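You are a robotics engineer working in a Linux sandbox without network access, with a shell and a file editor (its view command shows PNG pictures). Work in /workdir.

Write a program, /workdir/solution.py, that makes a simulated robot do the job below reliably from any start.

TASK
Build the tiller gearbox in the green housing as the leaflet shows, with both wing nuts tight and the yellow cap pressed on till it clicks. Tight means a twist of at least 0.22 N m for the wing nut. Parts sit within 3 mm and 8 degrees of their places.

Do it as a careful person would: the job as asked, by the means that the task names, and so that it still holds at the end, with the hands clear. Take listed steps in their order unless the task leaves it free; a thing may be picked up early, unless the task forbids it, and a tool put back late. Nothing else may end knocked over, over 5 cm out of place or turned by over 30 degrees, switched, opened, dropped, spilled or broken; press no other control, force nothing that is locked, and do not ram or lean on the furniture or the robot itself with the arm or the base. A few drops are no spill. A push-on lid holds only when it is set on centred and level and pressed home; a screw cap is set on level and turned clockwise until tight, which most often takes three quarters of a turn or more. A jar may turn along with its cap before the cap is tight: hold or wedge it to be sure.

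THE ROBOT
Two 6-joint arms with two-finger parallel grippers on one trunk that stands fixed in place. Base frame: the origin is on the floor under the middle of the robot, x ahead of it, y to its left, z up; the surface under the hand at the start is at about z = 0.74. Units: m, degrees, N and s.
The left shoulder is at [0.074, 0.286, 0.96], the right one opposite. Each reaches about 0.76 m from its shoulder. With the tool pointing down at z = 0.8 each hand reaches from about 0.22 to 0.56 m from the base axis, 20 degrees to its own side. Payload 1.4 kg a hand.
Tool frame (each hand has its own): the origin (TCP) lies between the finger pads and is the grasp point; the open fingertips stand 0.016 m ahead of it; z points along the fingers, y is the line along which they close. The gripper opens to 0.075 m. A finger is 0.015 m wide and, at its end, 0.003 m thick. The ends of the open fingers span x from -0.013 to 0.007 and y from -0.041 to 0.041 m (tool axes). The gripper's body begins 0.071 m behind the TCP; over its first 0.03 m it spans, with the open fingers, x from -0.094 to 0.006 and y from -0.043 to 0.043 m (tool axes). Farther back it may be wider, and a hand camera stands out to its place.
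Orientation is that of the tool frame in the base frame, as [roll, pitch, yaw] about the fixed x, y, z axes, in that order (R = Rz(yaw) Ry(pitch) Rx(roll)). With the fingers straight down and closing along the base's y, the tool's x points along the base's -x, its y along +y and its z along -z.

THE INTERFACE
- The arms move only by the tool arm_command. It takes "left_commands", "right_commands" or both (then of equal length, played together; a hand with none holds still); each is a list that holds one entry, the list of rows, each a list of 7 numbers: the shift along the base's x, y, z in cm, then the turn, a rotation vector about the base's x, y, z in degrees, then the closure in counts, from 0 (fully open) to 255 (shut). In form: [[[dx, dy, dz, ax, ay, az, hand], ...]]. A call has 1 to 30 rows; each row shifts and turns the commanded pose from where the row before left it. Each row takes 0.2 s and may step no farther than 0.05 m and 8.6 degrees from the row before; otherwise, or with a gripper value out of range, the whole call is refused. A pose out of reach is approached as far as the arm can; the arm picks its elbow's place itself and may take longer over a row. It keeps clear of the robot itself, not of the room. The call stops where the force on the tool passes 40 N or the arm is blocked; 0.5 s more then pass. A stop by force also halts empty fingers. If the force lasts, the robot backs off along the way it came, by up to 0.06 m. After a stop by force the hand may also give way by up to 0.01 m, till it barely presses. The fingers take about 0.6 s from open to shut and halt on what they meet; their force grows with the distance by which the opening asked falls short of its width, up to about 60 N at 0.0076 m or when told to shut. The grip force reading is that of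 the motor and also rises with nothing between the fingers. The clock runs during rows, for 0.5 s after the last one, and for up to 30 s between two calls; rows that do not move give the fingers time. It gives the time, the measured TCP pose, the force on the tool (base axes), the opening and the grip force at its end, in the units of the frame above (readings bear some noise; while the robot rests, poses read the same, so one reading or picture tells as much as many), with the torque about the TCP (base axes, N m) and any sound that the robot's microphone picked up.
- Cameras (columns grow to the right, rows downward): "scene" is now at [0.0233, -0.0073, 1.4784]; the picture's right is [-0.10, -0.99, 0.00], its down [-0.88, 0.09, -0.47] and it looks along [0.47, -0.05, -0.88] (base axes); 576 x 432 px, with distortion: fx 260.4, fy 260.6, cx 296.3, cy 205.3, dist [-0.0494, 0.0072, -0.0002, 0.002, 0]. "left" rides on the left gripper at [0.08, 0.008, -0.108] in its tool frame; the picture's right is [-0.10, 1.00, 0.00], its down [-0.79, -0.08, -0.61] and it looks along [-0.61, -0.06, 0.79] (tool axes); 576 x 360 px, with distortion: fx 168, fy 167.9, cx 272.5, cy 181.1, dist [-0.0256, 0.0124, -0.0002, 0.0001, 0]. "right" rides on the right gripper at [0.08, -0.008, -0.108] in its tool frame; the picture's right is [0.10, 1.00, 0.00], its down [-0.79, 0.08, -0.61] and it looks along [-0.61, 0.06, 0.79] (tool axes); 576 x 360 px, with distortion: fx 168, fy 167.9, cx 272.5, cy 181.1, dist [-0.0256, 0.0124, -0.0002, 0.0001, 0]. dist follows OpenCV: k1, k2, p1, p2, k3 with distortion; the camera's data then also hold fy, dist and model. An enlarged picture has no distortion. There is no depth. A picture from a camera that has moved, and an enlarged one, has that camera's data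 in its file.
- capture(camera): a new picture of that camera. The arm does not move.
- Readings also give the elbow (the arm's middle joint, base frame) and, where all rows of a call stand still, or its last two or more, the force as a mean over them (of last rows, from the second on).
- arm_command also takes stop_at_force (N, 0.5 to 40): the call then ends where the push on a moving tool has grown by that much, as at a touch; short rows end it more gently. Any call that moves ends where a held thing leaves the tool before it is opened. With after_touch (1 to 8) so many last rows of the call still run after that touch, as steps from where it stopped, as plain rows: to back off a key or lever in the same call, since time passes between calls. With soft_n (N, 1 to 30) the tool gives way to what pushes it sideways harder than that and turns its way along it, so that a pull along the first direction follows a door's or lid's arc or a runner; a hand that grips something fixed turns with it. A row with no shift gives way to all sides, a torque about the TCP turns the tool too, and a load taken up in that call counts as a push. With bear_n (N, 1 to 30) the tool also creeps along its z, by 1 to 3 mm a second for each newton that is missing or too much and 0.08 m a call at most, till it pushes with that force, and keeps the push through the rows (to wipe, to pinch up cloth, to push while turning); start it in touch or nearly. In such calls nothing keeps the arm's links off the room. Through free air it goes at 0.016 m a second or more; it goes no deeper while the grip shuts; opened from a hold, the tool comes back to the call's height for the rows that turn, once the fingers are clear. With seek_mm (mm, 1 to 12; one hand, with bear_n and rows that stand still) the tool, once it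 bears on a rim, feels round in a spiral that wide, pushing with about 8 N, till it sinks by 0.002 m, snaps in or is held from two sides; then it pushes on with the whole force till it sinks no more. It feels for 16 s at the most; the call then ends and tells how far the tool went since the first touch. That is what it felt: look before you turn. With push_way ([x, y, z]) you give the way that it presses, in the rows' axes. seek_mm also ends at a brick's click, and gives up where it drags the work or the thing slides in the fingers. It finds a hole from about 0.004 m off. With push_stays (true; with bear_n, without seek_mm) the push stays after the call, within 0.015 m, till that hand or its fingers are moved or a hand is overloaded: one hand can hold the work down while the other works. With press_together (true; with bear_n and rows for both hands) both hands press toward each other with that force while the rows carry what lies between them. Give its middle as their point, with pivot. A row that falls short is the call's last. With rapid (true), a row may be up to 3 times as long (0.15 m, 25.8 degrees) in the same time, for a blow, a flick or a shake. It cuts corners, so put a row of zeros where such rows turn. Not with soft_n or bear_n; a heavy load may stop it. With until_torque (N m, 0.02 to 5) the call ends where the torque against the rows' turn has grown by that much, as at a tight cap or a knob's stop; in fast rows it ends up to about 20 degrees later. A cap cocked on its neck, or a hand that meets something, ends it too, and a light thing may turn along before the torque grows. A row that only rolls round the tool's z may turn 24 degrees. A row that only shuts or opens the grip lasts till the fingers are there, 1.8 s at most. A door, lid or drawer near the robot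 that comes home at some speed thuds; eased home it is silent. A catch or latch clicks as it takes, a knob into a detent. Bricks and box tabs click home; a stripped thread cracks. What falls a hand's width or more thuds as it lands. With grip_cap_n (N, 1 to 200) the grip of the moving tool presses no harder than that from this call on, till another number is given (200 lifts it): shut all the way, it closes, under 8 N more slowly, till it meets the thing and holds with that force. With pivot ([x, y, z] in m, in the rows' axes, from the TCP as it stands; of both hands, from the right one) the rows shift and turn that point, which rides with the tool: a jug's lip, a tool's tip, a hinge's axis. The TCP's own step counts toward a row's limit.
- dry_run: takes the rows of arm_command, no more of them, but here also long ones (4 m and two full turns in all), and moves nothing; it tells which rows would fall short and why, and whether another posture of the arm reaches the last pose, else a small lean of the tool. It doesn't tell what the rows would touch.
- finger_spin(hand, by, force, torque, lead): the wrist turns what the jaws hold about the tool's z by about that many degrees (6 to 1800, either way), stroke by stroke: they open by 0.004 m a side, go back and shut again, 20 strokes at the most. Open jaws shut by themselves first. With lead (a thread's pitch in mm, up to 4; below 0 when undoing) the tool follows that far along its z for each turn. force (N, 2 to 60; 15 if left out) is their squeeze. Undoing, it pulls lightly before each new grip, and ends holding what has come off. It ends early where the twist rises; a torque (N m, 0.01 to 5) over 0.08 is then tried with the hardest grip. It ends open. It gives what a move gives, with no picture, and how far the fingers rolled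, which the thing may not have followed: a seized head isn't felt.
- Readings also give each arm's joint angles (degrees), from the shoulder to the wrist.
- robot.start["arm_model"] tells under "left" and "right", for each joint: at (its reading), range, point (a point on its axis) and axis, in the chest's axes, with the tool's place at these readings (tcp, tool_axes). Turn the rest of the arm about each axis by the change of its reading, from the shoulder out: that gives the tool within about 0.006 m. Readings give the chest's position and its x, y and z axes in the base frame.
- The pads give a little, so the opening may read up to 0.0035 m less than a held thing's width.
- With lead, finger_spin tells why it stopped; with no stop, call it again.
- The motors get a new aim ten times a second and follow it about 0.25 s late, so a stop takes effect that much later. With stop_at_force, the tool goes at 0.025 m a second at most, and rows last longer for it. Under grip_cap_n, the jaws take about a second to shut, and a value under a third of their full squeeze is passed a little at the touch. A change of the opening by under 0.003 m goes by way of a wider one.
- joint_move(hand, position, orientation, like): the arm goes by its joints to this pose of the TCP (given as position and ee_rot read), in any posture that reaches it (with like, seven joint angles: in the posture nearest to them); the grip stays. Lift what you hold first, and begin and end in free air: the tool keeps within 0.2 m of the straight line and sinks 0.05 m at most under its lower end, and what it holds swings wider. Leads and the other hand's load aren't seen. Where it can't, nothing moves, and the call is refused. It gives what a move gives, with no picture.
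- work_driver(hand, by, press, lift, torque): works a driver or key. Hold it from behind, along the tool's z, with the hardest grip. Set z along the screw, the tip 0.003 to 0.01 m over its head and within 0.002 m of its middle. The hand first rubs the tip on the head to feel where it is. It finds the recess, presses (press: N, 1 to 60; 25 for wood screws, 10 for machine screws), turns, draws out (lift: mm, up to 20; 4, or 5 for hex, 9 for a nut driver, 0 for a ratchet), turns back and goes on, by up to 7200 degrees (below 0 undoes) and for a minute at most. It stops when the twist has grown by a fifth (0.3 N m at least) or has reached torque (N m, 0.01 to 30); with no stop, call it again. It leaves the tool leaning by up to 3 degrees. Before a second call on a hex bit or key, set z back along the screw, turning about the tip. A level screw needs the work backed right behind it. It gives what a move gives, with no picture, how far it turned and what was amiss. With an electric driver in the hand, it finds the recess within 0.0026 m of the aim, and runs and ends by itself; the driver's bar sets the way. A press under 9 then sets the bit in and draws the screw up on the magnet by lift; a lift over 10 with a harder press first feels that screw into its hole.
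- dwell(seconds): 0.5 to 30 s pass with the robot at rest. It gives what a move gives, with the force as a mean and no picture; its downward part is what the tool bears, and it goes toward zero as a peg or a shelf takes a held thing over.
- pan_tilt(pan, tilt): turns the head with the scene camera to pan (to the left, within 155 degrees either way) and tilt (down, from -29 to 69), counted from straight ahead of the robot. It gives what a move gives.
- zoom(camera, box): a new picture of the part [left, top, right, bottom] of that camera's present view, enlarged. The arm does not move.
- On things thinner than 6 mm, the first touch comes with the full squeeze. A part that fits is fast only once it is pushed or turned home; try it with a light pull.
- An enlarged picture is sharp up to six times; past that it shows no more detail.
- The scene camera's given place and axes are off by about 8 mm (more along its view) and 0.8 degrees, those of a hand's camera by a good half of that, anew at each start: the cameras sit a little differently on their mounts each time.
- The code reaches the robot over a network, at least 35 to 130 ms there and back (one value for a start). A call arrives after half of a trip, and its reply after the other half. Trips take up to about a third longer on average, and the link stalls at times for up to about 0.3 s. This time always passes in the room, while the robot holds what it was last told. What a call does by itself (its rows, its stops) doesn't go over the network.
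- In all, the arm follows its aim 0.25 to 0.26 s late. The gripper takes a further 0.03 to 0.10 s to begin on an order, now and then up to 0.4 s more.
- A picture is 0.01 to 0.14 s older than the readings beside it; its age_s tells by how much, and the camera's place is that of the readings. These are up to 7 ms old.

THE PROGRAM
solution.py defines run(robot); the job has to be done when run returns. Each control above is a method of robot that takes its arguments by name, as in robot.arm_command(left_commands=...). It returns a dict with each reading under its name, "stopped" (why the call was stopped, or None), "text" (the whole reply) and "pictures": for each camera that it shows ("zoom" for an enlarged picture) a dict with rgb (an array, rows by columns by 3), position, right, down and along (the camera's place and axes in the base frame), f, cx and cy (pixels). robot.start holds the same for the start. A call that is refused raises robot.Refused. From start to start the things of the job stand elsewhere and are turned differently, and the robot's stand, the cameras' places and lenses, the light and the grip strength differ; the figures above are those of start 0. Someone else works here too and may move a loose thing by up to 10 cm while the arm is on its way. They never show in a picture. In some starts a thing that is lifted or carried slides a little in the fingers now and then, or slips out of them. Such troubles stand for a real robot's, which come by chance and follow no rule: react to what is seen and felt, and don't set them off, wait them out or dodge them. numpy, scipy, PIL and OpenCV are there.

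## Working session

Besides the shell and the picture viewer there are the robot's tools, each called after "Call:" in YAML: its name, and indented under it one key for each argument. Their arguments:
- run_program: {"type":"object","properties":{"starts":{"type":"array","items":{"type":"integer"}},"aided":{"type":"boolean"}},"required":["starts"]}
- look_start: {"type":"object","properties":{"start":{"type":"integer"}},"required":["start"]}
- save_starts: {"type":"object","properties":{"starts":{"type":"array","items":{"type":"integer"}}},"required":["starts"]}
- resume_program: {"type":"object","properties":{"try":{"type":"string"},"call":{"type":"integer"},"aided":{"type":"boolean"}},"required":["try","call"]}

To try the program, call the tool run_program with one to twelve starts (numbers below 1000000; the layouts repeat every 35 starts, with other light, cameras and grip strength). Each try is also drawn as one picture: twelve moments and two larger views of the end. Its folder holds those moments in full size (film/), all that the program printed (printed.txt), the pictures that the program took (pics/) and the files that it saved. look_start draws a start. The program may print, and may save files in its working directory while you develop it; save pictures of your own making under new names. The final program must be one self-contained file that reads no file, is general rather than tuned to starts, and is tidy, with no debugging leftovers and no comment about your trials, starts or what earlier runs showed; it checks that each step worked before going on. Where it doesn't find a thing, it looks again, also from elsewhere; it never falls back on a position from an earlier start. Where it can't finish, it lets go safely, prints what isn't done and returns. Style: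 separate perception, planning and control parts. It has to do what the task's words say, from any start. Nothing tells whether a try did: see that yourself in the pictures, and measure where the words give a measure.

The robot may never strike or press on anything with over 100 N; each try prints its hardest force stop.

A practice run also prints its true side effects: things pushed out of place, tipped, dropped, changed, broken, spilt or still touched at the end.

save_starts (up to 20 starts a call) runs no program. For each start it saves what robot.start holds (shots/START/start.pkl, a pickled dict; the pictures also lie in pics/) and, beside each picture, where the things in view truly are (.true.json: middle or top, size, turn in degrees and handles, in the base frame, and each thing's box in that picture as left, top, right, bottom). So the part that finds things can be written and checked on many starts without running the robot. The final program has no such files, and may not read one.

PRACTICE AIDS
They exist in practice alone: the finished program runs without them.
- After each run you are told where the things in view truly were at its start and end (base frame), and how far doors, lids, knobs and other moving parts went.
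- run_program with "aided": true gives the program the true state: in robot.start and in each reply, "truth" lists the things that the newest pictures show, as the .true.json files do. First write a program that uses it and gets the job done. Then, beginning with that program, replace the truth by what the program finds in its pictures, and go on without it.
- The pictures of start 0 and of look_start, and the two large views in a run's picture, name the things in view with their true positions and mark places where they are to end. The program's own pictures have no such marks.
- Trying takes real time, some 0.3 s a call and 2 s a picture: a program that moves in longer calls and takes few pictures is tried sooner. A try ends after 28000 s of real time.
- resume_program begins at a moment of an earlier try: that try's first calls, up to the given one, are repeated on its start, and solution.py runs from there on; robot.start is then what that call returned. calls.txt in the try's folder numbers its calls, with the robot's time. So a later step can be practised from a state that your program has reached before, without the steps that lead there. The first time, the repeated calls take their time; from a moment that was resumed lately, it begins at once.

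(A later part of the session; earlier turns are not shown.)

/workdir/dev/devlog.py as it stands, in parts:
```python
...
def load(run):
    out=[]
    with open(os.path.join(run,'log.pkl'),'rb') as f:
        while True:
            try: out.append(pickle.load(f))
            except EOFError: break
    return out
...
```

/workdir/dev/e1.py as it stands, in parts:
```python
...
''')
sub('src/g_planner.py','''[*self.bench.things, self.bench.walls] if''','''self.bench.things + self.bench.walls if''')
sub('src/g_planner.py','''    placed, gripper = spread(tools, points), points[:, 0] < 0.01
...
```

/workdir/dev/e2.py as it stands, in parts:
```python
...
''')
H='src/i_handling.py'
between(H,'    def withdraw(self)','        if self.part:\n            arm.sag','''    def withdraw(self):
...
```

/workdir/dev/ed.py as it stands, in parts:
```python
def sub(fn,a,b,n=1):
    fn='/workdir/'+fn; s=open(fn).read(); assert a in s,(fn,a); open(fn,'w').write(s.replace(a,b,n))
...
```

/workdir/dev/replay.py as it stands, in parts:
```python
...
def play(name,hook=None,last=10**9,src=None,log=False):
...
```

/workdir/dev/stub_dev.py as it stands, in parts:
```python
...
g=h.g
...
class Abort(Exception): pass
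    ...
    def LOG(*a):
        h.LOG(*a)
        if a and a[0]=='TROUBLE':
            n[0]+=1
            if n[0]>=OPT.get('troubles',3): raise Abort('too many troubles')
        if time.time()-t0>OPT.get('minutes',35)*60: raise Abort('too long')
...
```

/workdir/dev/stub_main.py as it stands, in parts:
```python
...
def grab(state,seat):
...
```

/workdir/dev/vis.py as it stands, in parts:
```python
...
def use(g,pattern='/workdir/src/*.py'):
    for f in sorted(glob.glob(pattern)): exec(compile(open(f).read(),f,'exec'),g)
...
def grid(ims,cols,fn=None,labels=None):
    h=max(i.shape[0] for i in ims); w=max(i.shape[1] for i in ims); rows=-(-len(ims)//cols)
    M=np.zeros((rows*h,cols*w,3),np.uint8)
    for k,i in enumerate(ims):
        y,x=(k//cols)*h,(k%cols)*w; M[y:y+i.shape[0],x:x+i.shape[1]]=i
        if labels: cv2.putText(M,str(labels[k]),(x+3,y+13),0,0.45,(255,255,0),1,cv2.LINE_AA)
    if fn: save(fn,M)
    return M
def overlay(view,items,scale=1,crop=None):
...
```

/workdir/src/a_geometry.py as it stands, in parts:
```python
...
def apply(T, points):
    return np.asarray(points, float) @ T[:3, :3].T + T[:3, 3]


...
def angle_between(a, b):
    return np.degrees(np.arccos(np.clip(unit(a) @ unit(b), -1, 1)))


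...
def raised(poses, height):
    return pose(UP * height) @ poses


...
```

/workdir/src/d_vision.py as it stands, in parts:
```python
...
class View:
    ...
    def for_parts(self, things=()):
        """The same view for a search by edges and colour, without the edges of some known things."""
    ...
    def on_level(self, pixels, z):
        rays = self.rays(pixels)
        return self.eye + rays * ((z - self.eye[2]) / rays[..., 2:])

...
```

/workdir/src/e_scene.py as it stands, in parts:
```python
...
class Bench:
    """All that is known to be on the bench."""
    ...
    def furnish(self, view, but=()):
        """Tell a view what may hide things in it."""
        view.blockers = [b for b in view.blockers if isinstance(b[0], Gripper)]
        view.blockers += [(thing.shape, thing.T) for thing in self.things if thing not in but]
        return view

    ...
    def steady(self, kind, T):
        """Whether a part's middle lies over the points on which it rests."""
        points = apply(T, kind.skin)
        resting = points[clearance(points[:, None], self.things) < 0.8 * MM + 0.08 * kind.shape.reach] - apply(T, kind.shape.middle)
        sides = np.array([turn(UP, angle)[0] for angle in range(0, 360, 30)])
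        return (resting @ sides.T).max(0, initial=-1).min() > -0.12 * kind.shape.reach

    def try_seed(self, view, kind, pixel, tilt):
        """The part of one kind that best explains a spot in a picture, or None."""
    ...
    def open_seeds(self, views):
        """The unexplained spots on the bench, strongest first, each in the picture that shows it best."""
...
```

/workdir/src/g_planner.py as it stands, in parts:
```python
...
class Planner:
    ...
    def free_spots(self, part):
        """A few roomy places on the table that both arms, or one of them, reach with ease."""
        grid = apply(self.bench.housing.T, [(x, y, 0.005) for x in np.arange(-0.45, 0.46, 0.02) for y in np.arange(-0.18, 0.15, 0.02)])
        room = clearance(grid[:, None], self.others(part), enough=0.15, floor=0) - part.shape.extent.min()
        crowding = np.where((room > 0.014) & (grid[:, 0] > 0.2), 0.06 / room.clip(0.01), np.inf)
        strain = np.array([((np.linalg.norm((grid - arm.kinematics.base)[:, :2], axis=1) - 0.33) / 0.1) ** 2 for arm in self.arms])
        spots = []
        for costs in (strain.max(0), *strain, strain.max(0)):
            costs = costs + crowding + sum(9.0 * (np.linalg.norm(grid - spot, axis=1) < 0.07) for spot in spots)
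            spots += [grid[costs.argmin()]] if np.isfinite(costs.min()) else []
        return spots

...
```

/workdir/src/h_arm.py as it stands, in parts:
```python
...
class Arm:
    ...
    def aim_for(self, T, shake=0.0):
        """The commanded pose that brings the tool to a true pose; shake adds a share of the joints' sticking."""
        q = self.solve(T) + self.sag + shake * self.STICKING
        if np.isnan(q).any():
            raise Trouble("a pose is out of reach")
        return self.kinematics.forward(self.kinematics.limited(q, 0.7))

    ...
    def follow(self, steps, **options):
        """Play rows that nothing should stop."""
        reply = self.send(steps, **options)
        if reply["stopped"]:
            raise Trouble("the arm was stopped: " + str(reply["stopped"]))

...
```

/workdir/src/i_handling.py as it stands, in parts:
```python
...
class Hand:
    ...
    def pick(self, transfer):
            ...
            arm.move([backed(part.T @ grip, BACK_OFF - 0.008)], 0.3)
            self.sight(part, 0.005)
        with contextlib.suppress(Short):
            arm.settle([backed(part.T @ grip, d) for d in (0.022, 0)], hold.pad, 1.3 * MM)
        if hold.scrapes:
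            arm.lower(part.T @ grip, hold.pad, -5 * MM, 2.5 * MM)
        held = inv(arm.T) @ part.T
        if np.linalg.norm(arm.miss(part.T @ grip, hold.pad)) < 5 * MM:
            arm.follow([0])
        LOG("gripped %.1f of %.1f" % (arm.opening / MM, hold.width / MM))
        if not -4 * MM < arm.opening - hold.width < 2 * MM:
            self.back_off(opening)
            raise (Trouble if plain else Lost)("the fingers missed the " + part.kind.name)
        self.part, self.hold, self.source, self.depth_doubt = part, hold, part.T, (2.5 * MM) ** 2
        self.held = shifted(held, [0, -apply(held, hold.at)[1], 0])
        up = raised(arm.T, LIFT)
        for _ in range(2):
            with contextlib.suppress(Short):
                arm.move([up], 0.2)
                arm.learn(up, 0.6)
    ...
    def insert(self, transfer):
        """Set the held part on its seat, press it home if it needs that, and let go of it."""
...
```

```bash
cd /workdir && cat src/d_vision.py
```

```text
# ======================================================================================
# Perception: fitting shapes to pictures
# ======================================================================================

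class View:
    """An undistorted picture, the pose of its camera and its edges.

    mask: where edges count. wood: the table's tint in this camera; if it is given, fits also go by colour.
    """

    BINS = 8

    def __init__(self, picture, camera_pose=None, mask=None, wood=None):
        self.picture, self.rgb = picture, np.ascontiguousarray(picture["rgb"], np.uint8)
        self.f, self.centre = picture["f"], np.array([picture["cx"], picture["cy"]])
        self.size = np.array(self.rgb.shape[1::-1])
        self.pose = stated_pose(picture) if camera_pose is None else camera_pose
        self.mask, self.wood = np.ones(self.rgb.shape[:2], np.float32) if mask is None else mask, wood
        self.smooth = cv2.GaussianBlur(self.rgb.astype(np.float32), (0, 0), 0.9)
        tone = np.sqrt(self.smooth * (110 / max(np.median(self.smooth), 50)) + 12) * 22
        self.gx = cv2.Sobel(tone, cv2.CV_32F, 1, 0, scale=1 / 8) * self.mask[..., None]
        self.gy = cv2.Sobel(tone, cv2.CV_32F, 0, 1, scale=1 / 8) * self.mask[..., None]
        self.blockers = []
        self._maps = {}

    def reduced(self, factor):
        """The same view with fewer pixels."""
        if factor < 1.3:
            return self
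        if ("reduced", factor) not in self._maps:
            rgb, mask = (cv2.resize(a, None, fx=1 / factor, fy=1 / factor, interpolation=cv2.INTER_AREA) for a in (self.rgb, self.mask))
            cx, cy = (self.centre + 0.5) / factor - 0.5
            self._maps["reduced", factor] = View(dict(rgb=rgb, f=self.f / factor, cx=cx, cy=cy), self.pose, mask ** 2, self.wood)
        small = self._maps["reduced", factor]
        small.pose, small.blockers = self.pose, self.blockers
        return small

    def for_parts(self, things=()):
        """The same view for a search by edges and colour, without the edges of some known things."""
        mask = np.ones(self.rgb.shape[:2], np.uint8)
        for thing in things:
            _, pixels, normals = self.edges_of(thing.shape, thing.T, thing.T)
            along = normals[:, ::-1] * [1, -1] * 0.6 * thing.shape.step * self.scale_at(thing.middle)
            cv2.polylines(mask, np.round(np.stack([pixels - along, pixels + along], 1)).astype(np.int32), False, 0, 4)
        view = View(self.picture, self.pose, cv2.GaussianBlur(mask.astype(np.float32), (0, 0), 1), self.picture["wood"])
        view.blockers = self.blockers
        return view

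    @property
    def eye(self):
        return self.pose[:3, 3]

    def project(self, points):
        p = apply(inv(self.pose), points)
        return p[..., :2] / np.maximum(p[..., 2:], 1e-3) * self.f + self.centre

    def rays(self, pixels):
        d = (np.asarray(pixels, float) - self.centre) / self.f
        return np.concatenate([d, np.ones(d.shape[:-1] + (1,))], -1) @ self.pose[:3, :3].T

    def on_level(self, pixels, z):
        rays = self.rays(pixels)
        return self.eye + rays * ((z - self.eye[2]) / rays[..., 2:])

    def inside(self, pixels, margin=3):
        return np.all((pixels > margin) & (pixels < self.size - 1 - margin), axis=-1)

    def scale_at(self, point):
        """Pixels per metre."""
        return self.f / max(apply(inv(self.pose), point)[2], 0.02)

    def sees(self, points, but=None):
        """Which points lie in the picture and behind none of the known things."""
        seen = self.inside(self.project(points)) & (apply(inv(self.pose), points)[:, 2] > 0.02)
        if not seen.any():
            return seen
        middle = points.mean(0)
        spread, sight = np.linalg.norm(points - middle, axis=1).max(), self.eye - middle
        for shape, T in self.blockers:
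            offset = apply(T, shape.middle) - middle
            aside = np.linalg.norm(offset - sight * np.clip(offset @ sight / (sight @ sight), 0, 1))
            if T is not but and aside < spread + shape.reach and seen.any():
                back = inv(T)
                seen[seen] = ~shape.hides(apply(back, points[seen]), apply(back, self.eye))
        return seen

    def edges_of(self, shape, T, but=None, hidden=True):
        """Edge points of a posed shape, their pixels and normals; with hidden, less those behind other things."""
        points, tangents = shape.edges(apply(inv(T), self.eye))
        points, tangents = apply(T, points), tangents @ T[:3, :3].T
        seen = self.sees(points, but) if hidden else np.ones(len(points), bool)
        points, tangents = points[seen], tangents[seen]
        pixels = self.project(points)
        along = self.project(points + tangents * 0.1 * MM) - pixels
        along /= np.maximum(np.linalg.norm(along, axis=1, keepdims=True), 1e-9)
        return points, pixels, np.c_[-along[:, 1], along[:, 0]]

    def paint(self, colour):
        """How clearly each pixel has a colour, from 0 to 1."""
        if colour not in self._maps:
            red, green = np.moveaxis(tint(self.smooth) - self.wood, -1, 0)
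            shares = {"yellow": (green - 0.07) / 0.1, "red": (red - green - 0.12) / 0.15, "green": (green - red - 0.28) / 0.15,
                      "steel": np.minimum((-red - 0.08) / 0.12, (0.42 + red - green) / 0.08)}
            self._maps[colour] = shares[colour].clip(0, 1).astype(np.float32)
        return self._maps[colour]

    def painted(self, shape, T):
        """A factor for a fit's score that tells whether the colours are those of the shape."""
        points = [] if self.wood is None else shape.patches(T, self.eye)
        pixels = self.project(points[self.sees(points + 3 * MM * unit(self.eye - T[:3, 3]))]).astype(np.float32) if len(points) else []
        if len(pixels) < 3:
            return 1.0
        share = cv2.remap(self.paint(shape.colour), pixels[:, None], None, cv2.INTER_LINEAR).mean()
        factor = min(1.0, 0.15 + 1.4 * share if shape.colour == "red" else 0.55 + 0.75 * share)
        return factor * self.gleam(T) if shape is DOWEL.shape else factor

    def gleam(self, T):
        """A factor above 1 for a dowel that shows the bright stripe which it has where it lies on its side."""
        axis, middle = T[:3, 2], apply(T, DOWEL.shape.middle)
        across, along = np.arange(-8, 8.1, 0.5), np.arange(-18, 19)
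        grid = middle + MM * (across[:, None, None] * unit(np.cross(axis, middle - self.eye)) + along[:, None] * axis)
        blue = cv2.remap(self.smooth[..., 2], self.project(grid).astype(np.float32), None, cv2.INTER_LINEAR, None, cv2.BORDER_REPLICATE)
        stripe = blue[np.abs(across) < 4].max(0)
        around = max(np.median(blue[:4]), np.median(blue[-4:]), stripe[:3].min(), stripe[-3:].min(), 1)
        return 1 + 0.4 * np.clip(np.percentile(stripe[np.abs(along) < 8], 20) / around - 1.2, 0, 1)

    def edge_candidates(self, pixels, normals, span, keep=4):
        """Offsets along each normal at which an edge runs the right way, and how clear each one is."""
        offsets = np.arange(-span - 1, span + 2)
        tangents = np.c_[normals[:, 1], -normals[:, 0]]
        line = pixels[:, None] + offsets[None, :, None] * normals[:, None]
        gx = gy = 0
        for side in (-1.5, 0, 1.5):
            where = (line + side * tangents[:, None]).astype(np.float32)
            gx = gx + cv2.remap(self.gx, where, None, cv2.INTER_LINEAR) / 3
            gy = gy + cv2.remap(self.gy, where, None, cv2.INTER_LINEAR) / 3
        nx, ny = normals[:, 0, None, None], normals[:, 1, None, None]
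        across = np.linalg.norm(gx * nx + gy * ny, axis=2)
        along = np.linalg.norm(gx * ny - gy * nx, axis=2)
        before, here, after = across[:, :-2], across[:, 1:-1], across[:, 2:]
        peak = (here >= before) & (here > after)
        strength = np.where(peak, np.maximum(here - 1.5 * along[:, 1:-1], 0), 0)
        place = offsets[1:-1] + np.clip(0.5 * (after - before) / np.maximum(2 * here - before - after, 1e-6), -1, 1)
        best = np.argsort(-strength, axis=1)[:, :keep]
        return np.take_along_axis(place, best, 1), clearness(np.take_along_axis(strength, best, 1))

    def edge_map(self):
        """How clear an edge is at each pixel, and the direction across it."""
        if "edges" not in self._maps:
            xx, xy, yy = (self.gx ** 2).sum(2), (self.gx * self.gy).sum(2), (self.gy ** 2).sum(2)
            strength = np.sqrt(np.hypot(xx - yy, 2 * xy))
            ridge = np.maximum(strength - 0.75 * cv2.GaussianBlur(strength, (0, 0), 2.5), 0)
            self._maps["edges"] = clearness(2.5 * ridge), 0.5 * np.arctan2(2 * xy, xx - yy)
        return self._maps["edges"]

    def direction_maps(self, shrink):
        """For each edge direction, how clearly such an edge passes near each pixel of the shrunk picture."""
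        if shrink not in self._maps:
            clear, direction = self.edge_map()
            maps = []
            for k in range(self.BINS):
                agree = np.clip(2 * np.cos(2 * (direction - k * np.pi / self.BINS)) - 0.85, 0, 1)
                spread = cv2.dilate((clear * agree).astype(np.float32), np.ones((2 * (shrink // 2) + 1,) * 2))
                maps.append(cv2.GaussianBlur(spread, (0, 0), 0.55 * shrink)[::shrink, ::shrink])
            maps = np.array(maps)
            self._maps[shrink] = maps - np.array([cv2.blur(m, (11, 11)) for m in maps]) * 0.7
        return self._maps[shrink]

    def shift_scores(self, shape, T, pixels, normals, span, shrink):
        """How well a shape's edge points and colour match at each shift of up to span pixels, in steps of shrink."""
        maps, n = self.direction_maps(shrink), int(np.ceil(span / shrink))
        bins = np.round(np.arctan2(normals[:, 1], normals[:, 0]) / np.pi * self.BINS).astype(int) % self.BINS
        scores = mean_round(maps, pixels / shrink, bins, n)
        if self.wood is not None:
            patches = self.project(shape.patches(T, self.eye))
            patches = patches[::1 + len(patches) // 80]
            scores += 0.25 * mean_round(self.paint(shape.colour)[None, ::shrink, ::shrink], patches / shrink, np.zeros(len(patches), int), n)
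        return scores


def mean_round(maps, pixels, layers, n):
    """The mean of the squares that reach n pixels round each pixel, taken from its layer of the maps."""
    height, width = maps.shape[1:]
    total = np.zeros((2 * n + 1, 2 * n + 1), np.float32)
    for (u, v), k in zip(np.round(pixels).astype(int).tolist(), layers.tolist()):
        u0, u1, v0, v1 = max(u - n, 0), min(u + n + 1, width), max(v - n, 0), min(v + n + 1, height)
        if u0 < u1 and v0 < v1:
            total[v0 - v + n:v1 - v + n, u0 - u + n:u1 - u + n] += maps[k, v0:v1, u0:u1]
    return total / max(len(pixels), 8)


def tint(rgb):
    """The logarithms of red and of green over blue."""
    return np.log((rgb[..., :2] + 4.0) / (rgb[..., 2:] + 4.0))


def wood_tint(picture):
    """The tint of the table in a wide picture that shows it."""
    view = View(picture)
    pixels = view.project([(x, y, TABLE_Z) for x in np.arange(0.2, 0.66, 0.01) for y in np.arange(-0.55, 0.5, 0.01)])
    u, v = pixels[view.inside(pixels)].astype(int).T
    tints = tint(view.smooth[v, u])
    return np.median(tints[tints[:, 0] > np.percentile(tints[:, 0], 85) - 0.15], axis=0)


def stated_pose(picture):
    u, _, vt = np.linalg.svd(np.c_[picture["right"], picture["down"], picture["along"]])
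    return pose(picture["position"], u @ vt)


def clearness(strength):
    """Edge strength squashed to 0..1, with grain and wood pattern near 0."""
    excess = np.maximum(strength - 1.2, 0)
    return excess / (excess + 2.5)


def uncrowded(pixels):
    """A weight for each pixel, such that those that fall together count as one."""
    _, cell, count = np.unique(np.round(pixels / 2) @ [1, 4096], return_inverse=True, return_counts=True)
    return 1 / count[cell]


def share_found(normals, weights, found):
    """The share of the expected edges that were found; edges of one direction do not make up for those of another."""
    expected, met = (normals.T @ (normals * w[:, None]) for w in (weights, weights * found))
    return float(np.sqrt(max(np.linalg.det(met), 0) / (np.linalg.det(expected) + 1)))


class Fit:
    """A pose found in pictures, the share of the expected edges that were there, and its covariance."""

    def __init__(self, T, score=0.0, count=0, doubt=np.eye(6)):
        self.T, self.score, self.count, self.doubt = T, score, count, doubt


def freedom(shift_mm, turn_degrees):
    """Expected error of a guessed pose: three shifts and three turns about the frame's axes."""
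    return np.r_[np.broadcast_to(shift_mm, 3) * MM, np.radians(np.broadcast_to(turn_degrees, 3))]


def refine(views, shape, T, sigma, spans=(6, 3, 2), guess=None, but=None):
    """Move a posed shape until its edges lie on edges of the pictures; sigma ties it to the guess."""
    guess = T if guess is None else guess
    tie = np.diag(1 / sigma ** 2)
    score, count, information = 0.0, 0, tie
    for span in spans:
        middle = apply(T, shape.middle)
        rows, places, clears, shares, ways = [], [], [], [], []
        for view in views:
            points, pixels, normals = view.edges_of(shape, T, but)
            if len(points):
                place, clear = view.edge_candidates(pixels, normals, span)
                p = apply(inv(view.pose), points)
                slope = np.c_[normals, -(normals * p[:, :2]).sum(1) / p[:, 2]] * view.f / p[:, 2:]
                slope = slope @ view.pose[:3, :3].T
                rows.append(np.c_[slope, np.cross(points - middle, slope)])
                places.append(place)
                clears.append(clear)
                shares.append(uncrowded(pixels))
                ways.append(normals)
        if sum(map(len, rows)) < 10:
            return Fit(T)
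        J, place, clear = np.vstack(rows), np.vstack(places), np.vstack(clears)
        off = np.r_[middle - apply(guess, shape.middle), rotvec(T[:3, :3] @ guess[:3, :3].T)]
        step, index = np.zeros(6), np.arange(len(J))
        for width in np.geomspace(span * 0.7, max(span * 0.3, 0.8), 6):
            miss = place - (J @ step)[:, None]
            weights = clear / (1 + (miss / width) ** 2) ** 2
            best = weights.argmax(1)
            weight = weights[index, best] * 0.5 / width ** 2
            information = J.T @ (J * weight[:, None]) + tie
            step = np.linalg.solve(information, J.T @ (weight * place[index, best]) - tie @ off)
        miss = place - (J @ step)[:, None]
        found = np.max(clear * np.exp(-(miss / 1.3) ** 2), axis=1)
        score, count = share_found(np.vstack(ways), np.concatenate(shares), found), len(J)
        T = shifted(turned_about(T, middle, rot(step[3:])), step[:3])
    return Fit(T, score * views[0].painted(shape, T), count, 16 * np.linalg.inv(information))


def shift_guesses(view, shape, T, within, keep=3, normal=None, most=250):
    """The best placements of a shape shifted by up to `within` in a plane, square to the view if none is given."""
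    points, pixels, normals = view.edges_of(shape, T, hidden=False)
    if len(points) < 10:
        return []
    middle = points.mean(0)
    scale = view.scale_at(middle)
    shrink = int(np.clip(round(scale * 0.7 * MM), 1, 4))
    thin = max(1, len(points) // most)
    scores = view.shift_scores(shape, T, pixels[::thin], normals[::thin], within * scale, shrink)
    peaks = np.argwhere(scores == ndimage.maximum_filter(scores, 5))
    peaks = peaks[np.argsort(-scores[tuple(peaks.T)])[:keep]]
    normal = unit(middle - view.eye) if normal is None else normal
    guesses = []
    for v, u in peaks:
        ray = view.rays(view.project(middle) + (np.array([u, v]) - len(scores) // 2) * shrink)
        target = view.eye + ray * ((middle - view.eye) @ normal) / (ray @ normal)
        guesses.append((float(scores[v, u]), shifted(T, target - middle)))
    return guesses


def locate(view, shape, guesses, within, sigma, keep=3, normal=None, but=None):
    """Search a picture for a shape round some guessed poses and return the best fit."""
    found = [g for T in guesses for g in shift_guesses(view, shape, T, within, keep, normal)]
    fits = [refine([view], shape, T, sigma, but=but) for _, T in sorted(found, key=lambda g: -g[0])[:keep]]
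    return max(fits, key=lambda fit: fit.score * min(fit.count, 40), default=Fit(guesses[0]))
```

```bash
cd /workdir && cat > dev/grab.py <<'EOF'
"""grab.py RUN [last]: replay a dev run and save the inputs of each Bench.detect / follow_part call to /tmp/grab_RUN.pkl ; bench_from(entry) rebuilds them."""
import sys,pickle; sys.path.insert(0,'/workdir/dev')
import numpy as np
def names(g):
    d={id(o):n for n,o in g.items() if isinstance(o,g['Shape'])}
    d.update({id(o.shape):n for n,o in g.items() if isinstance(o,g['Kind'])}); return d
def rebuild(g,e):
    b=g['Bench'](e['housing'])
    for n,T,seat,score,eye in e['things'][1:]:
        o=g[n]
        if isinstance(o,g['Kind']):
            t=g['Thing'](o.shape,T,o,score,eye); t.seat=None if seat is None else next(s for s in g['SEATS'] if s.name==seat); b.parts.append(t)
        else: b.fixed.append(g['Thing'](o,T))
    b.failures=list(e['failures']); views=[]
    for p,P,grip in e['views']:
        v=g['View'](p,P); v.blockers=[(g['Gripper'](o),T) for o,T in grip]; views.append(v)
    return b,views
if __name__=='__main__':
    import replay
    out=[]
    def hook(g,robot):
        N=names(g); det=g['Bench'].detect; init=g['Gripper'].__init__
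        def ginit(s,o,*a): init(s,o,*a); s.op=o
        g['Gripper'].__init__=ginit
        def detect(b,views):
            out.append(dict(n=robot.n,housing=b.housing.T,failures=list(b.failures),things=[(N[id(t.shape)],t.T,t.seat and t.seat.name,t.score,t.eye) for t in b.things],
                views=[(v.picture,v.pose,[(s.op,T) for s,T in v.blockers if isinstance(s,g['Gripper'])]) for v in views]))
            return det(b,views)
        g['Bench'].detect=detect
    try: replay.play(sys.argv[1],hook,int(sys.argv[2]) if len(sys.argv)>2 else 10**9)
    finally: pickle.dump(out,open(f'/tmp/grab_{sys.argv[1]}.pkl','wb')); print([e['n'] for e in out])
EOF
(time python3 dev/grab.py 046_start21 350) > /tmp/grab.log 2>&1 &
cat src/c_robot.py; cat dev/t3.py
```

```text
# The gripper in the tool's frame, in mm. Sections are given as z, the least x, and the finger's thickness.
TIP_Z, FRONT_X, FULL_OPENING = 16.0, 6.5, 75.2
FINGER = np.array([(TIP_Z, -5.0, 3.0), (-9, -28.5, 7.3), (-38, -58, 20.0), (-50, -94, 24.0), (-62, -94, 24.0)])
FINGER_OUTLINE = np.array([[(6.3, 3.62, 11.5), (6.3, 6.98, -8)], [(6.3, 8.24, -13), (6.3, 13.17, -25)],
                           [(3, 0.1, 16), (-4, 0.1, 16)], [(-8, 0.1, 12.58), (-18, 0.1, 1.58)],
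                           [(6.45, 0.6, 15.5), (6.72, 2.6, 15.5)]])
HAND_BOXES = (((-94, -43, -95), (6.5, 43, -62)), ((-75, -31, -200), (-13, 31, -95)),
              ((68, -24, -137), (106, 24, -99)), ((-13, -14, -128), (68, 14, -116)))


class Gripper:
    """The fingers at one opening, with the hand behind them."""

    middle, reach = np.zeros(3), 0.13

    def __init__(self, opening):
        self.inner = opening / MM / 2
        self.corners = [np.vstack([self.section(z, side) for z in ends]) * MM
                        for side in (1, -1) for ends in zip(FINGER[:, 0], FINGER[1:, 0])]
        self.corners.append(np.array(list(itertools.product(*zip(*HAND_BOXES[0])))) * MM)
        self.pieces = [ConvexHull(corners).equations for corners in self.corners]

    def section(self, z, side):
        """The four corners of a finger at one depth: front inner, front outer, back outer, back inner."""
        back, thickness = (np.interp(-z, -FINGER[:, 0], FINGER[:, k]) for k in (1, 2))
        inner, outer = side * self.inner, side * (self.inner + thickness)
        return np.array([(FRONT_X, inner, z), (FRONT_X, outer, z), (back, outer, z), (back, inner, z)])

    def hides(self, points, eye, skin=-0.5 * MM):
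        hidden = np.zeros(len(points), bool)
        for planes in self.pieces:
            start, slope = points @ planes[:, :3].T + planes[:, 3] + skin, (eye - points) @ planes[:, :3].T
            t = -start / np.where(np.abs(slope) < 1e-12, 1e-12, slope)
            hidden |= np.where(slope < 0, t, 0).max(1).clip(0) < np.where(slope >= 0, t, 1).min(1)
        return hidden

    def edges(self, eye):
        """The outline of the open fingers' ends as the hand camera sees it."""
        lines = [(line + [0, self.inner, 0]) * [1, side, 1] for side in (1, -1) for line in FINGER_OUTLINE]
        points = [np.linspace(a, b, 2 + int(np.linalg.norm(b - a) / 0.5)) for a, b in lines]
        return np.vstack(points) * MM, np.vstack([np.tile(unit(p[-1] - p[0]), (len(p), 1)) for p in points])

    def probes(self):
        """Points all over the surface, and the room that each one needs for the gaps between them."""
        rings = []
        for side in (1, -1):
            for z in (TIP_Z, 13, 10, 6, 2, -3, -8, -14, -21, -29, -38, -50, -62):
                rings.append(ring(self.section(z, side), 3.5 + (TIP_Z - z) * 0.12))
        for low, high in HAND_BOXES:
            for z in np.linspace(low[2], high[2], 2 + (high[2] - low[2]) // 30):
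                rings.append(ring([(low[0], low[1], z), (high[0], low[1], z), (high[0], high[1], z), (low[0], high[1], z)], 16))
        points = np.vstack(rings)
        return points * MM, np.clip((TIP_Z - points[:, 2]) * 0.07, 0, 7) * MM


def ring(corners, step):
    corners = np.asarray(corners, float)
    return np.vstack([np.linspace(a, b, 1 + int(np.linalg.norm(b - a) / step), endpoint=False)
                      for a, b in zip(corners, np.roll(corners, -1, 0))])
import harness as h, time, pickle, json
from harness import g
globals().update({k:v for k,v in g.items() if not k.startswith('__')})
import truthbench
import sys,vis,os
class FakeRobot: pass
def bench_for(s):
    r=FakeRobot(); r.start=pickle.load(open(f'/workdir/shots/{s}/start.pkl','rb'))
    arms=[Arm(r,x) for x in ('left','right')]
    truth=[]
    for c in ('scene','left','right'):
        for t in json.load(open(f'/workdir/shots/{s}/pics/000_{c}.true.json'))['things']:
            if not any(t['name']==u['name'] and t.get('centre')==u.get('centre') for u in truth): truth.append(t)
    xy=np.array([t for t in truth if 'gasket' in t['name']][0]['centre'][:2])+[0.12,-0.3]
    H=pose(np.r_[xy,TABLE_Z],turn(UP,-90)); b=Bench(H)
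    b.fixed+=[Thing(BOARD,H@pose((0.2855,-0.015,0))),Thing(RACK,H@pose((-0.3005,-0.119,0))),Thing(ROBOT,pose((0,0,TABLE_Z))),Thing(LEAFLET,H@pose((0,0.22,0))@pose(rotation=turn([1,0,0],62))@pose((0,0.148,0)))]
    b.parts=[p for p in (truthbench.part_from_truth(g,t) for t in truth) if p]
    return b,arms
def test(s,seats=SEATS):
    b,arms=bench_for(s); pl=Planner(b,arms); o=[]; t0=time.time()
    for seat in SEATS:
        for _ in range(4):
            mine=[p for p in b.loose if p.kind is seat.kind]
            if not mine: break
            if seat not in seats: p=max(mine,key=lambda p:p.middle[0]); p.T,p.seat=b.housing.T@seat.T,seat; break
            t1=time.time()
            t=pl.next_move(seat)
            if not t: o.append(f'NONE-{seat.name}'); break
            part=t.part; lean=lambda T:np.degrees(np.arccos(-(T@t.grip)[2,2]))
            o.append(f'{part.kind.name[:3]}:{t.arm.side[0]}{t.cost:.1f}/{lean(part.T):.0f}/{lean(t.goal):.0f}'+(f's{t.stroke}h{t.hold.width*1e3:.0f}' if t.stroke else '')+('' if t.hold else 'DRAG')+('' if t.seat else f'->{t.goal[:2,3].round(2)}t{angle_between(t.goal[:3,2],UP):.0f}({time.time()-t1:.0f}s)'))
            if t.seat: part.T,part.seat=b.housing.T@seat.T,seat; break
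            part.T=come_to_rest(part.kind,t.goal)
    print(s,b.housing.T[:2,3],f'{time.time()-t0:.0f}s',*o,flush=True)
if __name__=='__main__':
  for s in map(int,sys.argv[1:]): test(s)
```

```bash
cd /workdir && sleep 200; cat /tmp/grab.log
```

```text
(no output)
```

```bash
cd /workdir && sleep 45; cat /tmp/grab.log; cat > dev/t20.py <<'EOF'
from vis import *
import grab,pickle,time
use(globals()); LOG=print
E={e['n']:e for e in pickle.load(open('/tmp/grab_046_start21.pkl','rb'))}
print(list(E))
ims=[]
for n in [k for k in E if k in (327,326,325,334,349)]:
    b,views=grab.rebuild(globals(),E[n])
    views=[b.furnish(v).for_parts([t for t in b.things if t not in b.loose]) for v in views]
    for view,pixel in b.open_seeds(views):
        spot=view.on_level(pixel,TABLE_Z+0.02)
        if np.linalg.norm(spot[:2]-[0.378,-0.365])>0.06: continue
        print(n,'seed',spot)
        for tilt in (0,)+DOUBLE.tilts+DOUBLE.slants:
            seen=[]
            _f=find_part
            def find_part(*a,_f=_f,**k): f=_f(*a,**k); seen.append(f); return f
            t0=time.time(); p=b.try_seed(b.furnish(view),DOUBLE,pixel,tilt); find_part=_f
            print('  ',tilt,[f'{f.score:.2f} t{angle_between(f.T[:3,2],UP):.0f} {apply(f.T,DOUBLE.shape.middle)}' for f in seen],p and f'{p.score:.2f} {p.middle} steady {b.steady(DOUBLE,p.T)}',f'{time.time()-t0:.1f}s')
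            if seen and tilt==20: ims.append(overlay(view,[(DOUBLE.shape,seen[0].T)],2,(400,400)))
grid(ims,4,'/workdir/view/a.png')
EOF
rm -f view/*; ls -la /tmp/grab*; python3 dev/t20.py
```

```text
-rw-r--r-- 1 agent agent 0 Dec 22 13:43 /tmp/grab.logTraceback (most recent call last):
  File "/workdir/dev/t20.py", line 4, in <module>
    E={e['n']:e for e in pickle.load(open('/tmp/grab_046_start21.pkl','rb'))}
                                     ~~~~^^^^^^^^^^^^^^^^^^^^^^^^^^^^^^^^^^
FileNotFoundError: [Errno 2] No such file or directory: '/tmp/grab_046_start21.pkl'
```

```bash
cd /workdir && cat dev/ed.py && python3 - <<'EOF'
import sys; sys.path.insert(0,'dev')
from ed import *
sub('src/i_handling.py','''            arm.follow([0])
        LOG("gripped''','''            arm.follow([0])
            if arm.opening > hold.width + 2 * MM:
                arm.follow([opening, *(arm.aim_for(raised(part.T @ grip, 3.5 * MM), shake) for shake in arm.FADING), 0])
        LOG("gripped''')
sub('src/g_planner.py','''        grid = apply(self.bench.housing.T, [(x, y, 0.005) for x in np.arange(-0.45, 0.46, 0.02) for y in np.arange(-0.18, 0.15, 0.02)])
''','''        places = np.array([(x, y, 0.005) for x in np.arange(-0.45, 0.46, 0.02) for y in np.arange(-0.18, 0.15, 0.02)])
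        grid, brink = apply(self.bench.housing.T, places), np.maximum(-0.1 - places[:, 1], 0) / 0.03
''')
sub('src/g_planner.py','0.06 / room.clip(0.01), np.inf)','0.06 / room.clip(0.01) + brink, np.inf)')
sub('src/g_planner.py','"""A few roomy places on the table that both arms, or one of them, reach with ease."""','"""A few roomy places, away from the table\'s edge, that both arms or one of them reach with ease."""')
EOF
ps aux | grep grab | head -2
```

```text
def sub(fn,a,b,n=1):
    fn='/workdir/'+fn; s=open(fn).read(); assert a in s,(fn,a); open(fn,'w').write(s.replace(a,b,n))
def between(fn,a,b,new):
    """replace from the start of a up to (not including) b; b=None: to the end"""
    fn='/workdir/'+fn; s=open(fn).read(); i=s.index(a); j=len(s) if b is None else s.index(b,i+1); open(fn,'w').write(s[:i]+new+s[j:])
agent     3110  0.0  0.0   4320  2648 ?        S    13:48   0:00 grep grab
```

```bash
cd /workdir && for i in $(seq 50); do [ -f /tmp/grab_046_start21.pkl ] && break; sleep 10; done; sleep 3; cat /tmp/grab.log; rm -f view/*; python3 dev/t20.py
```

```text
At the middle bush: the arm was stopped: stopped in row 11 (right hand): the held thing left the tool; the commanded pose is now the measured one.
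At the output bush: the arm was stopped: stopped in row 9 (right hand): the held thing left the tool; the commanded pose is now the measured one.
At the output bush: the fingers missed the bush.
At the output bush: the fingers missed the bush.
At the double gear: the double gear is not where it was seen.
[30, 38, 93, 96, 100, 103, 106, 109, 114, 116, 185, 213, 238, 240, 327, 329, 332, 334, 337, 340, 345, 349]

real	5m24.011s
user	5m34.955s
sys	0m1.131s
[30, 38, 93, 96, 100, 103, 106, 109, 114, 116, 185, 213, 238, 240, 327, 329, 332, 334, 337, 340, 345, 349]
327 seed [ 0.406 -0.389  0.76 ]
   0 ['0.12 t0 [ 0.367 -0.359  0.778]'] None 0.1s
   53 ['0.22 t56 [ 0.369 -0.357  0.776]'] None 0.2s
   127 ['0.18 t124 [ 0.364 -0.356  0.768]'] None 0.2s
   36 ['0.11 t42 [ 0.363 -0.357  0.772]'] None 0.2s
   20 ['0.14 t19 [ 0.368 -0.356  0.776]'] None 0.2s
   70 ['0.20 t66 [ 0.365 -0.374  0.776]'] None 0.2s
327 seed [ 0.358 -0.387  0.76 ]
   0 ['0.24 t0 [ 0.366 -0.359  0.778]'] None 0.0s
   53 ['0.22 t53 [ 0.379 -0.349  0.776]'] None 0.2s
   127 ['0.17 t131 [ 0.382 -0.352  0.766]'] None 0.1s
   36 ['0.10 t37 [ 0.364 -0.357  0.772]'] None 0.2s
   20 ['0.25 t11 [ 0.372 -0.361  0.775]'] None 0.2s
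   70 ['0.20 t68 [ 0.365 -0.375  0.777]'] None 0.1s
327 seed [ 0.386 -0.371  0.76 ]
   0 ['0.18 t1 [ 0.373 -0.363  0.777]'] None 0.1s
   53 ['0.22 t54 [ 0.367 -0.359  0.776]'] None 0.2s
   127 ['0.18 t126 [ 0.38  -0.352  0.767]'] None 0.1s
   36 ['0.11 t42 [ 0.363 -0.358  0.773]'] None 0.2s
   20 ['0.13 t24 [ 0.366 -0.358  0.775]'] None 0.2s
   70 ['0.18 t69 [ 0.365 -0.375  0.777]'] None 0.2s
327 seed [ 0.381 -0.384  0.76 ]
   0 ['0.12 t0 [ 0.367 -0.359  0.778]'] None 0.1s
   53 ['0.22 t53 [ 0.379 -0.349  0.776]'] None 0.2s
   127 ['0.21 t127 [ 0.385 -0.367  0.767]'] None 0.1s
   36 ['0.10 t41 [ 0.363 -0.356  0.772]'] None 0.2s
   20 ['0.25 t12 [ 0.372 -0.361  0.775]'] 0.19 [ 0.373 -0.362  0.773] steady True 0.2s
   70 ['0.18 t70 [ 0.365 -0.375  0.777]'] None 0.2s
327 seed [ 0.359 -0.364  0.76 ]
   0 ['0.17 t0 [ 0.373 -0.362  0.777]'] None 0.1s
   53 ['0.21 t54 [ 0.367 -0.359  0.776]'] None 0.2s
   127 ['0.17 t126 [ 0.365 -0.355  0.767]'] None 0.1s
   36 ['0.10 t37 [ 0.363 -0.356  0.773]'] None 0.2s
   20 ['0.26 t11 [ 0.372 -0.361  0.775]'] 0.19 [ 0.373 -0.362  0.773] steady True 0.2s
   70 ['0.18 t69 [ 0.365 -0.375  0.777]'] None 0.2s
327 seed [ 0.382 -0.399  0.76 ]
   0 ['0.17 t1 [ 0.373 -0.363  0.777]'] None 0.1s
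   53 ['0.22 t53 [ 0.38  -0.349  0.776]'] None 0.2s
   127 ['0.19 t119 [ 0.363 -0.353  0.767]'] None 0.1s
   36 ['0.11 t41 [ 0.364 -0.356  0.772]'] None 0.2s
   20 ['0.22 t15 [ 0.371 -0.36   0.776]'] None 0.2s
   70 ['0.18 t69 [ 0.365 -0.375  0.777]'] None 0.2s
327 seed [ 0.381 -0.338  0.76 ]
   0 ['0.11 t0 [ 0.367 -0.359  0.778]'] None 0.1s
   53 ['0.18 t52 [ 0.377 -0.35   0.776]'] None 0.2s
   127 ['0.20 t127 [ 0.385 -0.367  0.767]'] None 0.2s
   36 ['0.11 t40 [ 0.363 -0.356  0.773]'] None 0.2s
   20 ['0.24 t22 [ 0.365 -0.358  0.776]'] None 0.2s
   70 ['0.18 t67 [ 0.363 -0.353  0.777]'] None 0.2s
334 seed [ 0.367 -0.369  0.76 ]
   0 ['0.18 t1 [ 0.378 -0.369  0.777]'] None 0.1s
   53 ['0.17 t45 [ 0.376 -0.372  0.774]'] None 0.2s
   127 ['0.09 t124 [ 0.38  -0.385  0.762]'] None 0.2s
   36 ['0.21 t21 [ 0.377 -0.367  0.769]'] None 0.2s
   20 ['0.17 t22 [ 0.378 -0.371  0.773]'] None 0.2s
   70 ['0.24 t62 [ 0.371 -0.376  0.775]'] None 0.2s
334 seed [ 0.367 -0.394  0.76 ]
   0 ['0.18 t1 [ 0.378 -0.369  0.777]'] None 0.1s
   53 ['0.24 t56 [ 0.378 -0.373  0.774]'] None 0.2s
   127 ['0.09 t124 [ 0.381 -0.385  0.766]'] None 0.2s
   36 ['0.21 t26 [ 0.377 -0.368  0.766]'] None 0.2s
   20 ['0.21 t15 [ 0.378 -0.369  0.777]'] None 0.2s
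   70 ['0.24 t67 [ 0.378 -0.368  0.776]'] None 0.2s
334 seed [ 0.348 -0.376  0.76 ]
   0 ['0.17 t1 [ 0.378 -0.369  0.777]'] None 0.1s
   53 ['0.16 t44 [ 0.376 -0.371  0.774]'] None 0.2s
   127 ['0.12 t131 [ 0.368 -0.376  0.765]'] None 0.2s
   36 ['0.21 t25 [ 0.378 -0.368  0.773]'] None 0.2s
   20 ['0.22 t15 [ 0.378 -0.369  0.777]'] None 0.2s
   70 ['0.22 t69 [ 0.373 -0.377  0.775]'] None 0.2s
334 seed [ 0.386 -0.392  0.76 ]
   0 ['0.18 t1 [ 0.378 -0.369  0.777]'] None 0.1s
   53 ['0.24 t56 [ 0.378 -0.373  0.774]'] None 0.2s
   127 ['0.09 t124 [ 0.381 -0.385  0.766]'] None 0.2s
   36 ['0.21 t23 [ 0.377 -0.367  0.766]'] None 0.2s
   20 ['0.21 t15 [ 0.378 -0.369  0.777]'] None 0.2s
   70 ['0.22 t63 [ 0.371 -0.376  0.774]'] None 0.2s
334 seed [ 0.349 -0.352  0.76 ]
   0 ['0.18 t1 [ 0.378 -0.369  0.777]'] None 0.1s
   53 ['0.16 t47 [ 0.376 -0.372  0.777]'] None 0.2s
   127 ['0.11 t130 [ 0.38  -0.384  0.765]'] None 0.2s
   36 ['0.20 t26 [ 0.378 -0.368  0.773]'] None 0.2s
   20 ['0.26 t18 [ 0.378 -0.369  0.774]'] 0.20 [ 0.378 -0.369  0.772] steady True 0.2s
   70 ['0.24 t71 [ 0.377 -0.37   0.776]'] None 0.2s
334 seed [ 0.402 -0.372  0.76 ]
   0 ['0.18 t1 [ 0.378 -0.369  0.777]'] None 0.1s
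   53 ['0.15 t41 [ 0.376 -0.371  0.774]'] None 0.2s
   127 ['0.11 t140 [ 0.375 -0.372  0.764]'] None 0.2s
   36 ['0.21 t26 [ 0.377 -0.368  0.767]'] None 0.2s
   20 ['0.20 t10 [ 0.378 -0.369  0.77 ]'] None 0.2s
   70 ['0.13 t73 [ 0.376 -0.369  0.775]'] None 0.2s
349 seed [ 0.351 -0.365  0.76 ]
   0 ['0.16 t2 [ 0.376 -0.366  0.77 ]'] None 0.1s
   53 ['0.25 t29 [ 0.375 -0.365  0.771]'] None 0.2s
   127 ['0.15 t123 [ 0.38  -0.367  0.762]'] None 0.2s
   36 ['0.19 t22 [ 0.376 -0.368  0.77 ]'] None 0.2s
   20 ['0.16 t31 [ 0.37  -0.366  0.771]'] None 0.2s
   70 ['0.20 t63 [ 0.368 -0.36   0.775]'] None 0.2s
349 seed [ 0.359 -0.345  0.76 ]
   0 ['0.17 t2 [ 0.376 -0.366  0.77 ]'] None 0.1s
   53 ['0.25 t30 [ 0.374 -0.365  0.771]'] None 0.2s
   127 ['0.15 t124 [ 0.38  -0.367  0.762]'] None 0.2s
   36 ['0.19 t21 [ 0.376 -0.368  0.771]'] None 0.2s
   20 ['0.17 t34 [ 0.369 -0.363  0.772]'] None 0.2s
   70 ['0.23 t63 [ 0.372 -0.371  0.776]'] None 0.2s
349 seed [ 0.395 -0.37   0.76 ]
   0 ['0.17 t2 [ 0.375 -0.365  0.772]'] None 0.1s
   53 ['0.25 t30 [ 0.374 -0.365  0.771]'] None 0.2s
   127 ['0.20 t139 [ 0.379 -0.368  0.765]'] None 0.2s
   36 ['0.17 t34 [ 0.369 -0.363  0.771]'] None 0.2s
   20 ['0.21 t19 [ 0.375 -0.362  0.771]'] None 0.2s
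   70 ['0.18 t77 [ 0.367 -0.364  0.776]'] None 0.2s
349 seed [ 0.381 -0.395  0.76 ]
   0 ['0.16 t1 [ 0.374 -0.366  0.768]'] None 0.1s
   53 ['0.14 t43 [ 0.372 -0.368  0.775]'] None 0.2s
   127 ['0.09 t124 [ 0.376 -0.374  0.765]'] None 0.2s
   36 ['0.18 t24 [ 0.376 -0.368  0.77 ]'] None 0.2s
   20 ['0.17 t34 [ 0.369 -0.363  0.771]'] None 0.2s
   70 ['0.19 t78 [ 0.367 -0.36   0.776]'] None 0.2s
349 seed [ 0.375 -0.367  0.76 ]
   0 ['0.15 t1 [ 0.379 -0.365  0.778]'] None 0.1s
   53 ['0.17 t38 [ 0.372 -0.369  0.774]'] None 0.2s
   127 ['0.15 t123 [ 0.38  -0.367  0.762]'] None 0.2s
   36 ['0.19 t21 [ 0.376 -0.368  0.771]'] None 0.2s
   20 ['0.20 t34 [ 0.369 -0.366  0.771]'] None 0.2s
   70 ['0.19 t63 [ 0.368 -0.36   0.775]'] None 0.2s
349 seed [ 0.383 -0.337  0.76 ]
   0 ['0.15 t1 [ 0.379 -0.365  0.779]'] None 0.1s
   53 ['0.14 t53 [ 0.368 -0.364  0.771]'] None 0.2s
   127 ['0.14 t123 [ 0.38  -0.367  0.763]'] None 0.2s
   36 ['0.17 t34 [ 0.369 -0.363  0.771]'] None 0.2s
   20 ['0.21 t34 [ 0.369 -0.366  0.77 ]'] None 0.2s
   70 ['0.19 t65 [ 0.366 -0.361  0.778]'] None 0.2s
```

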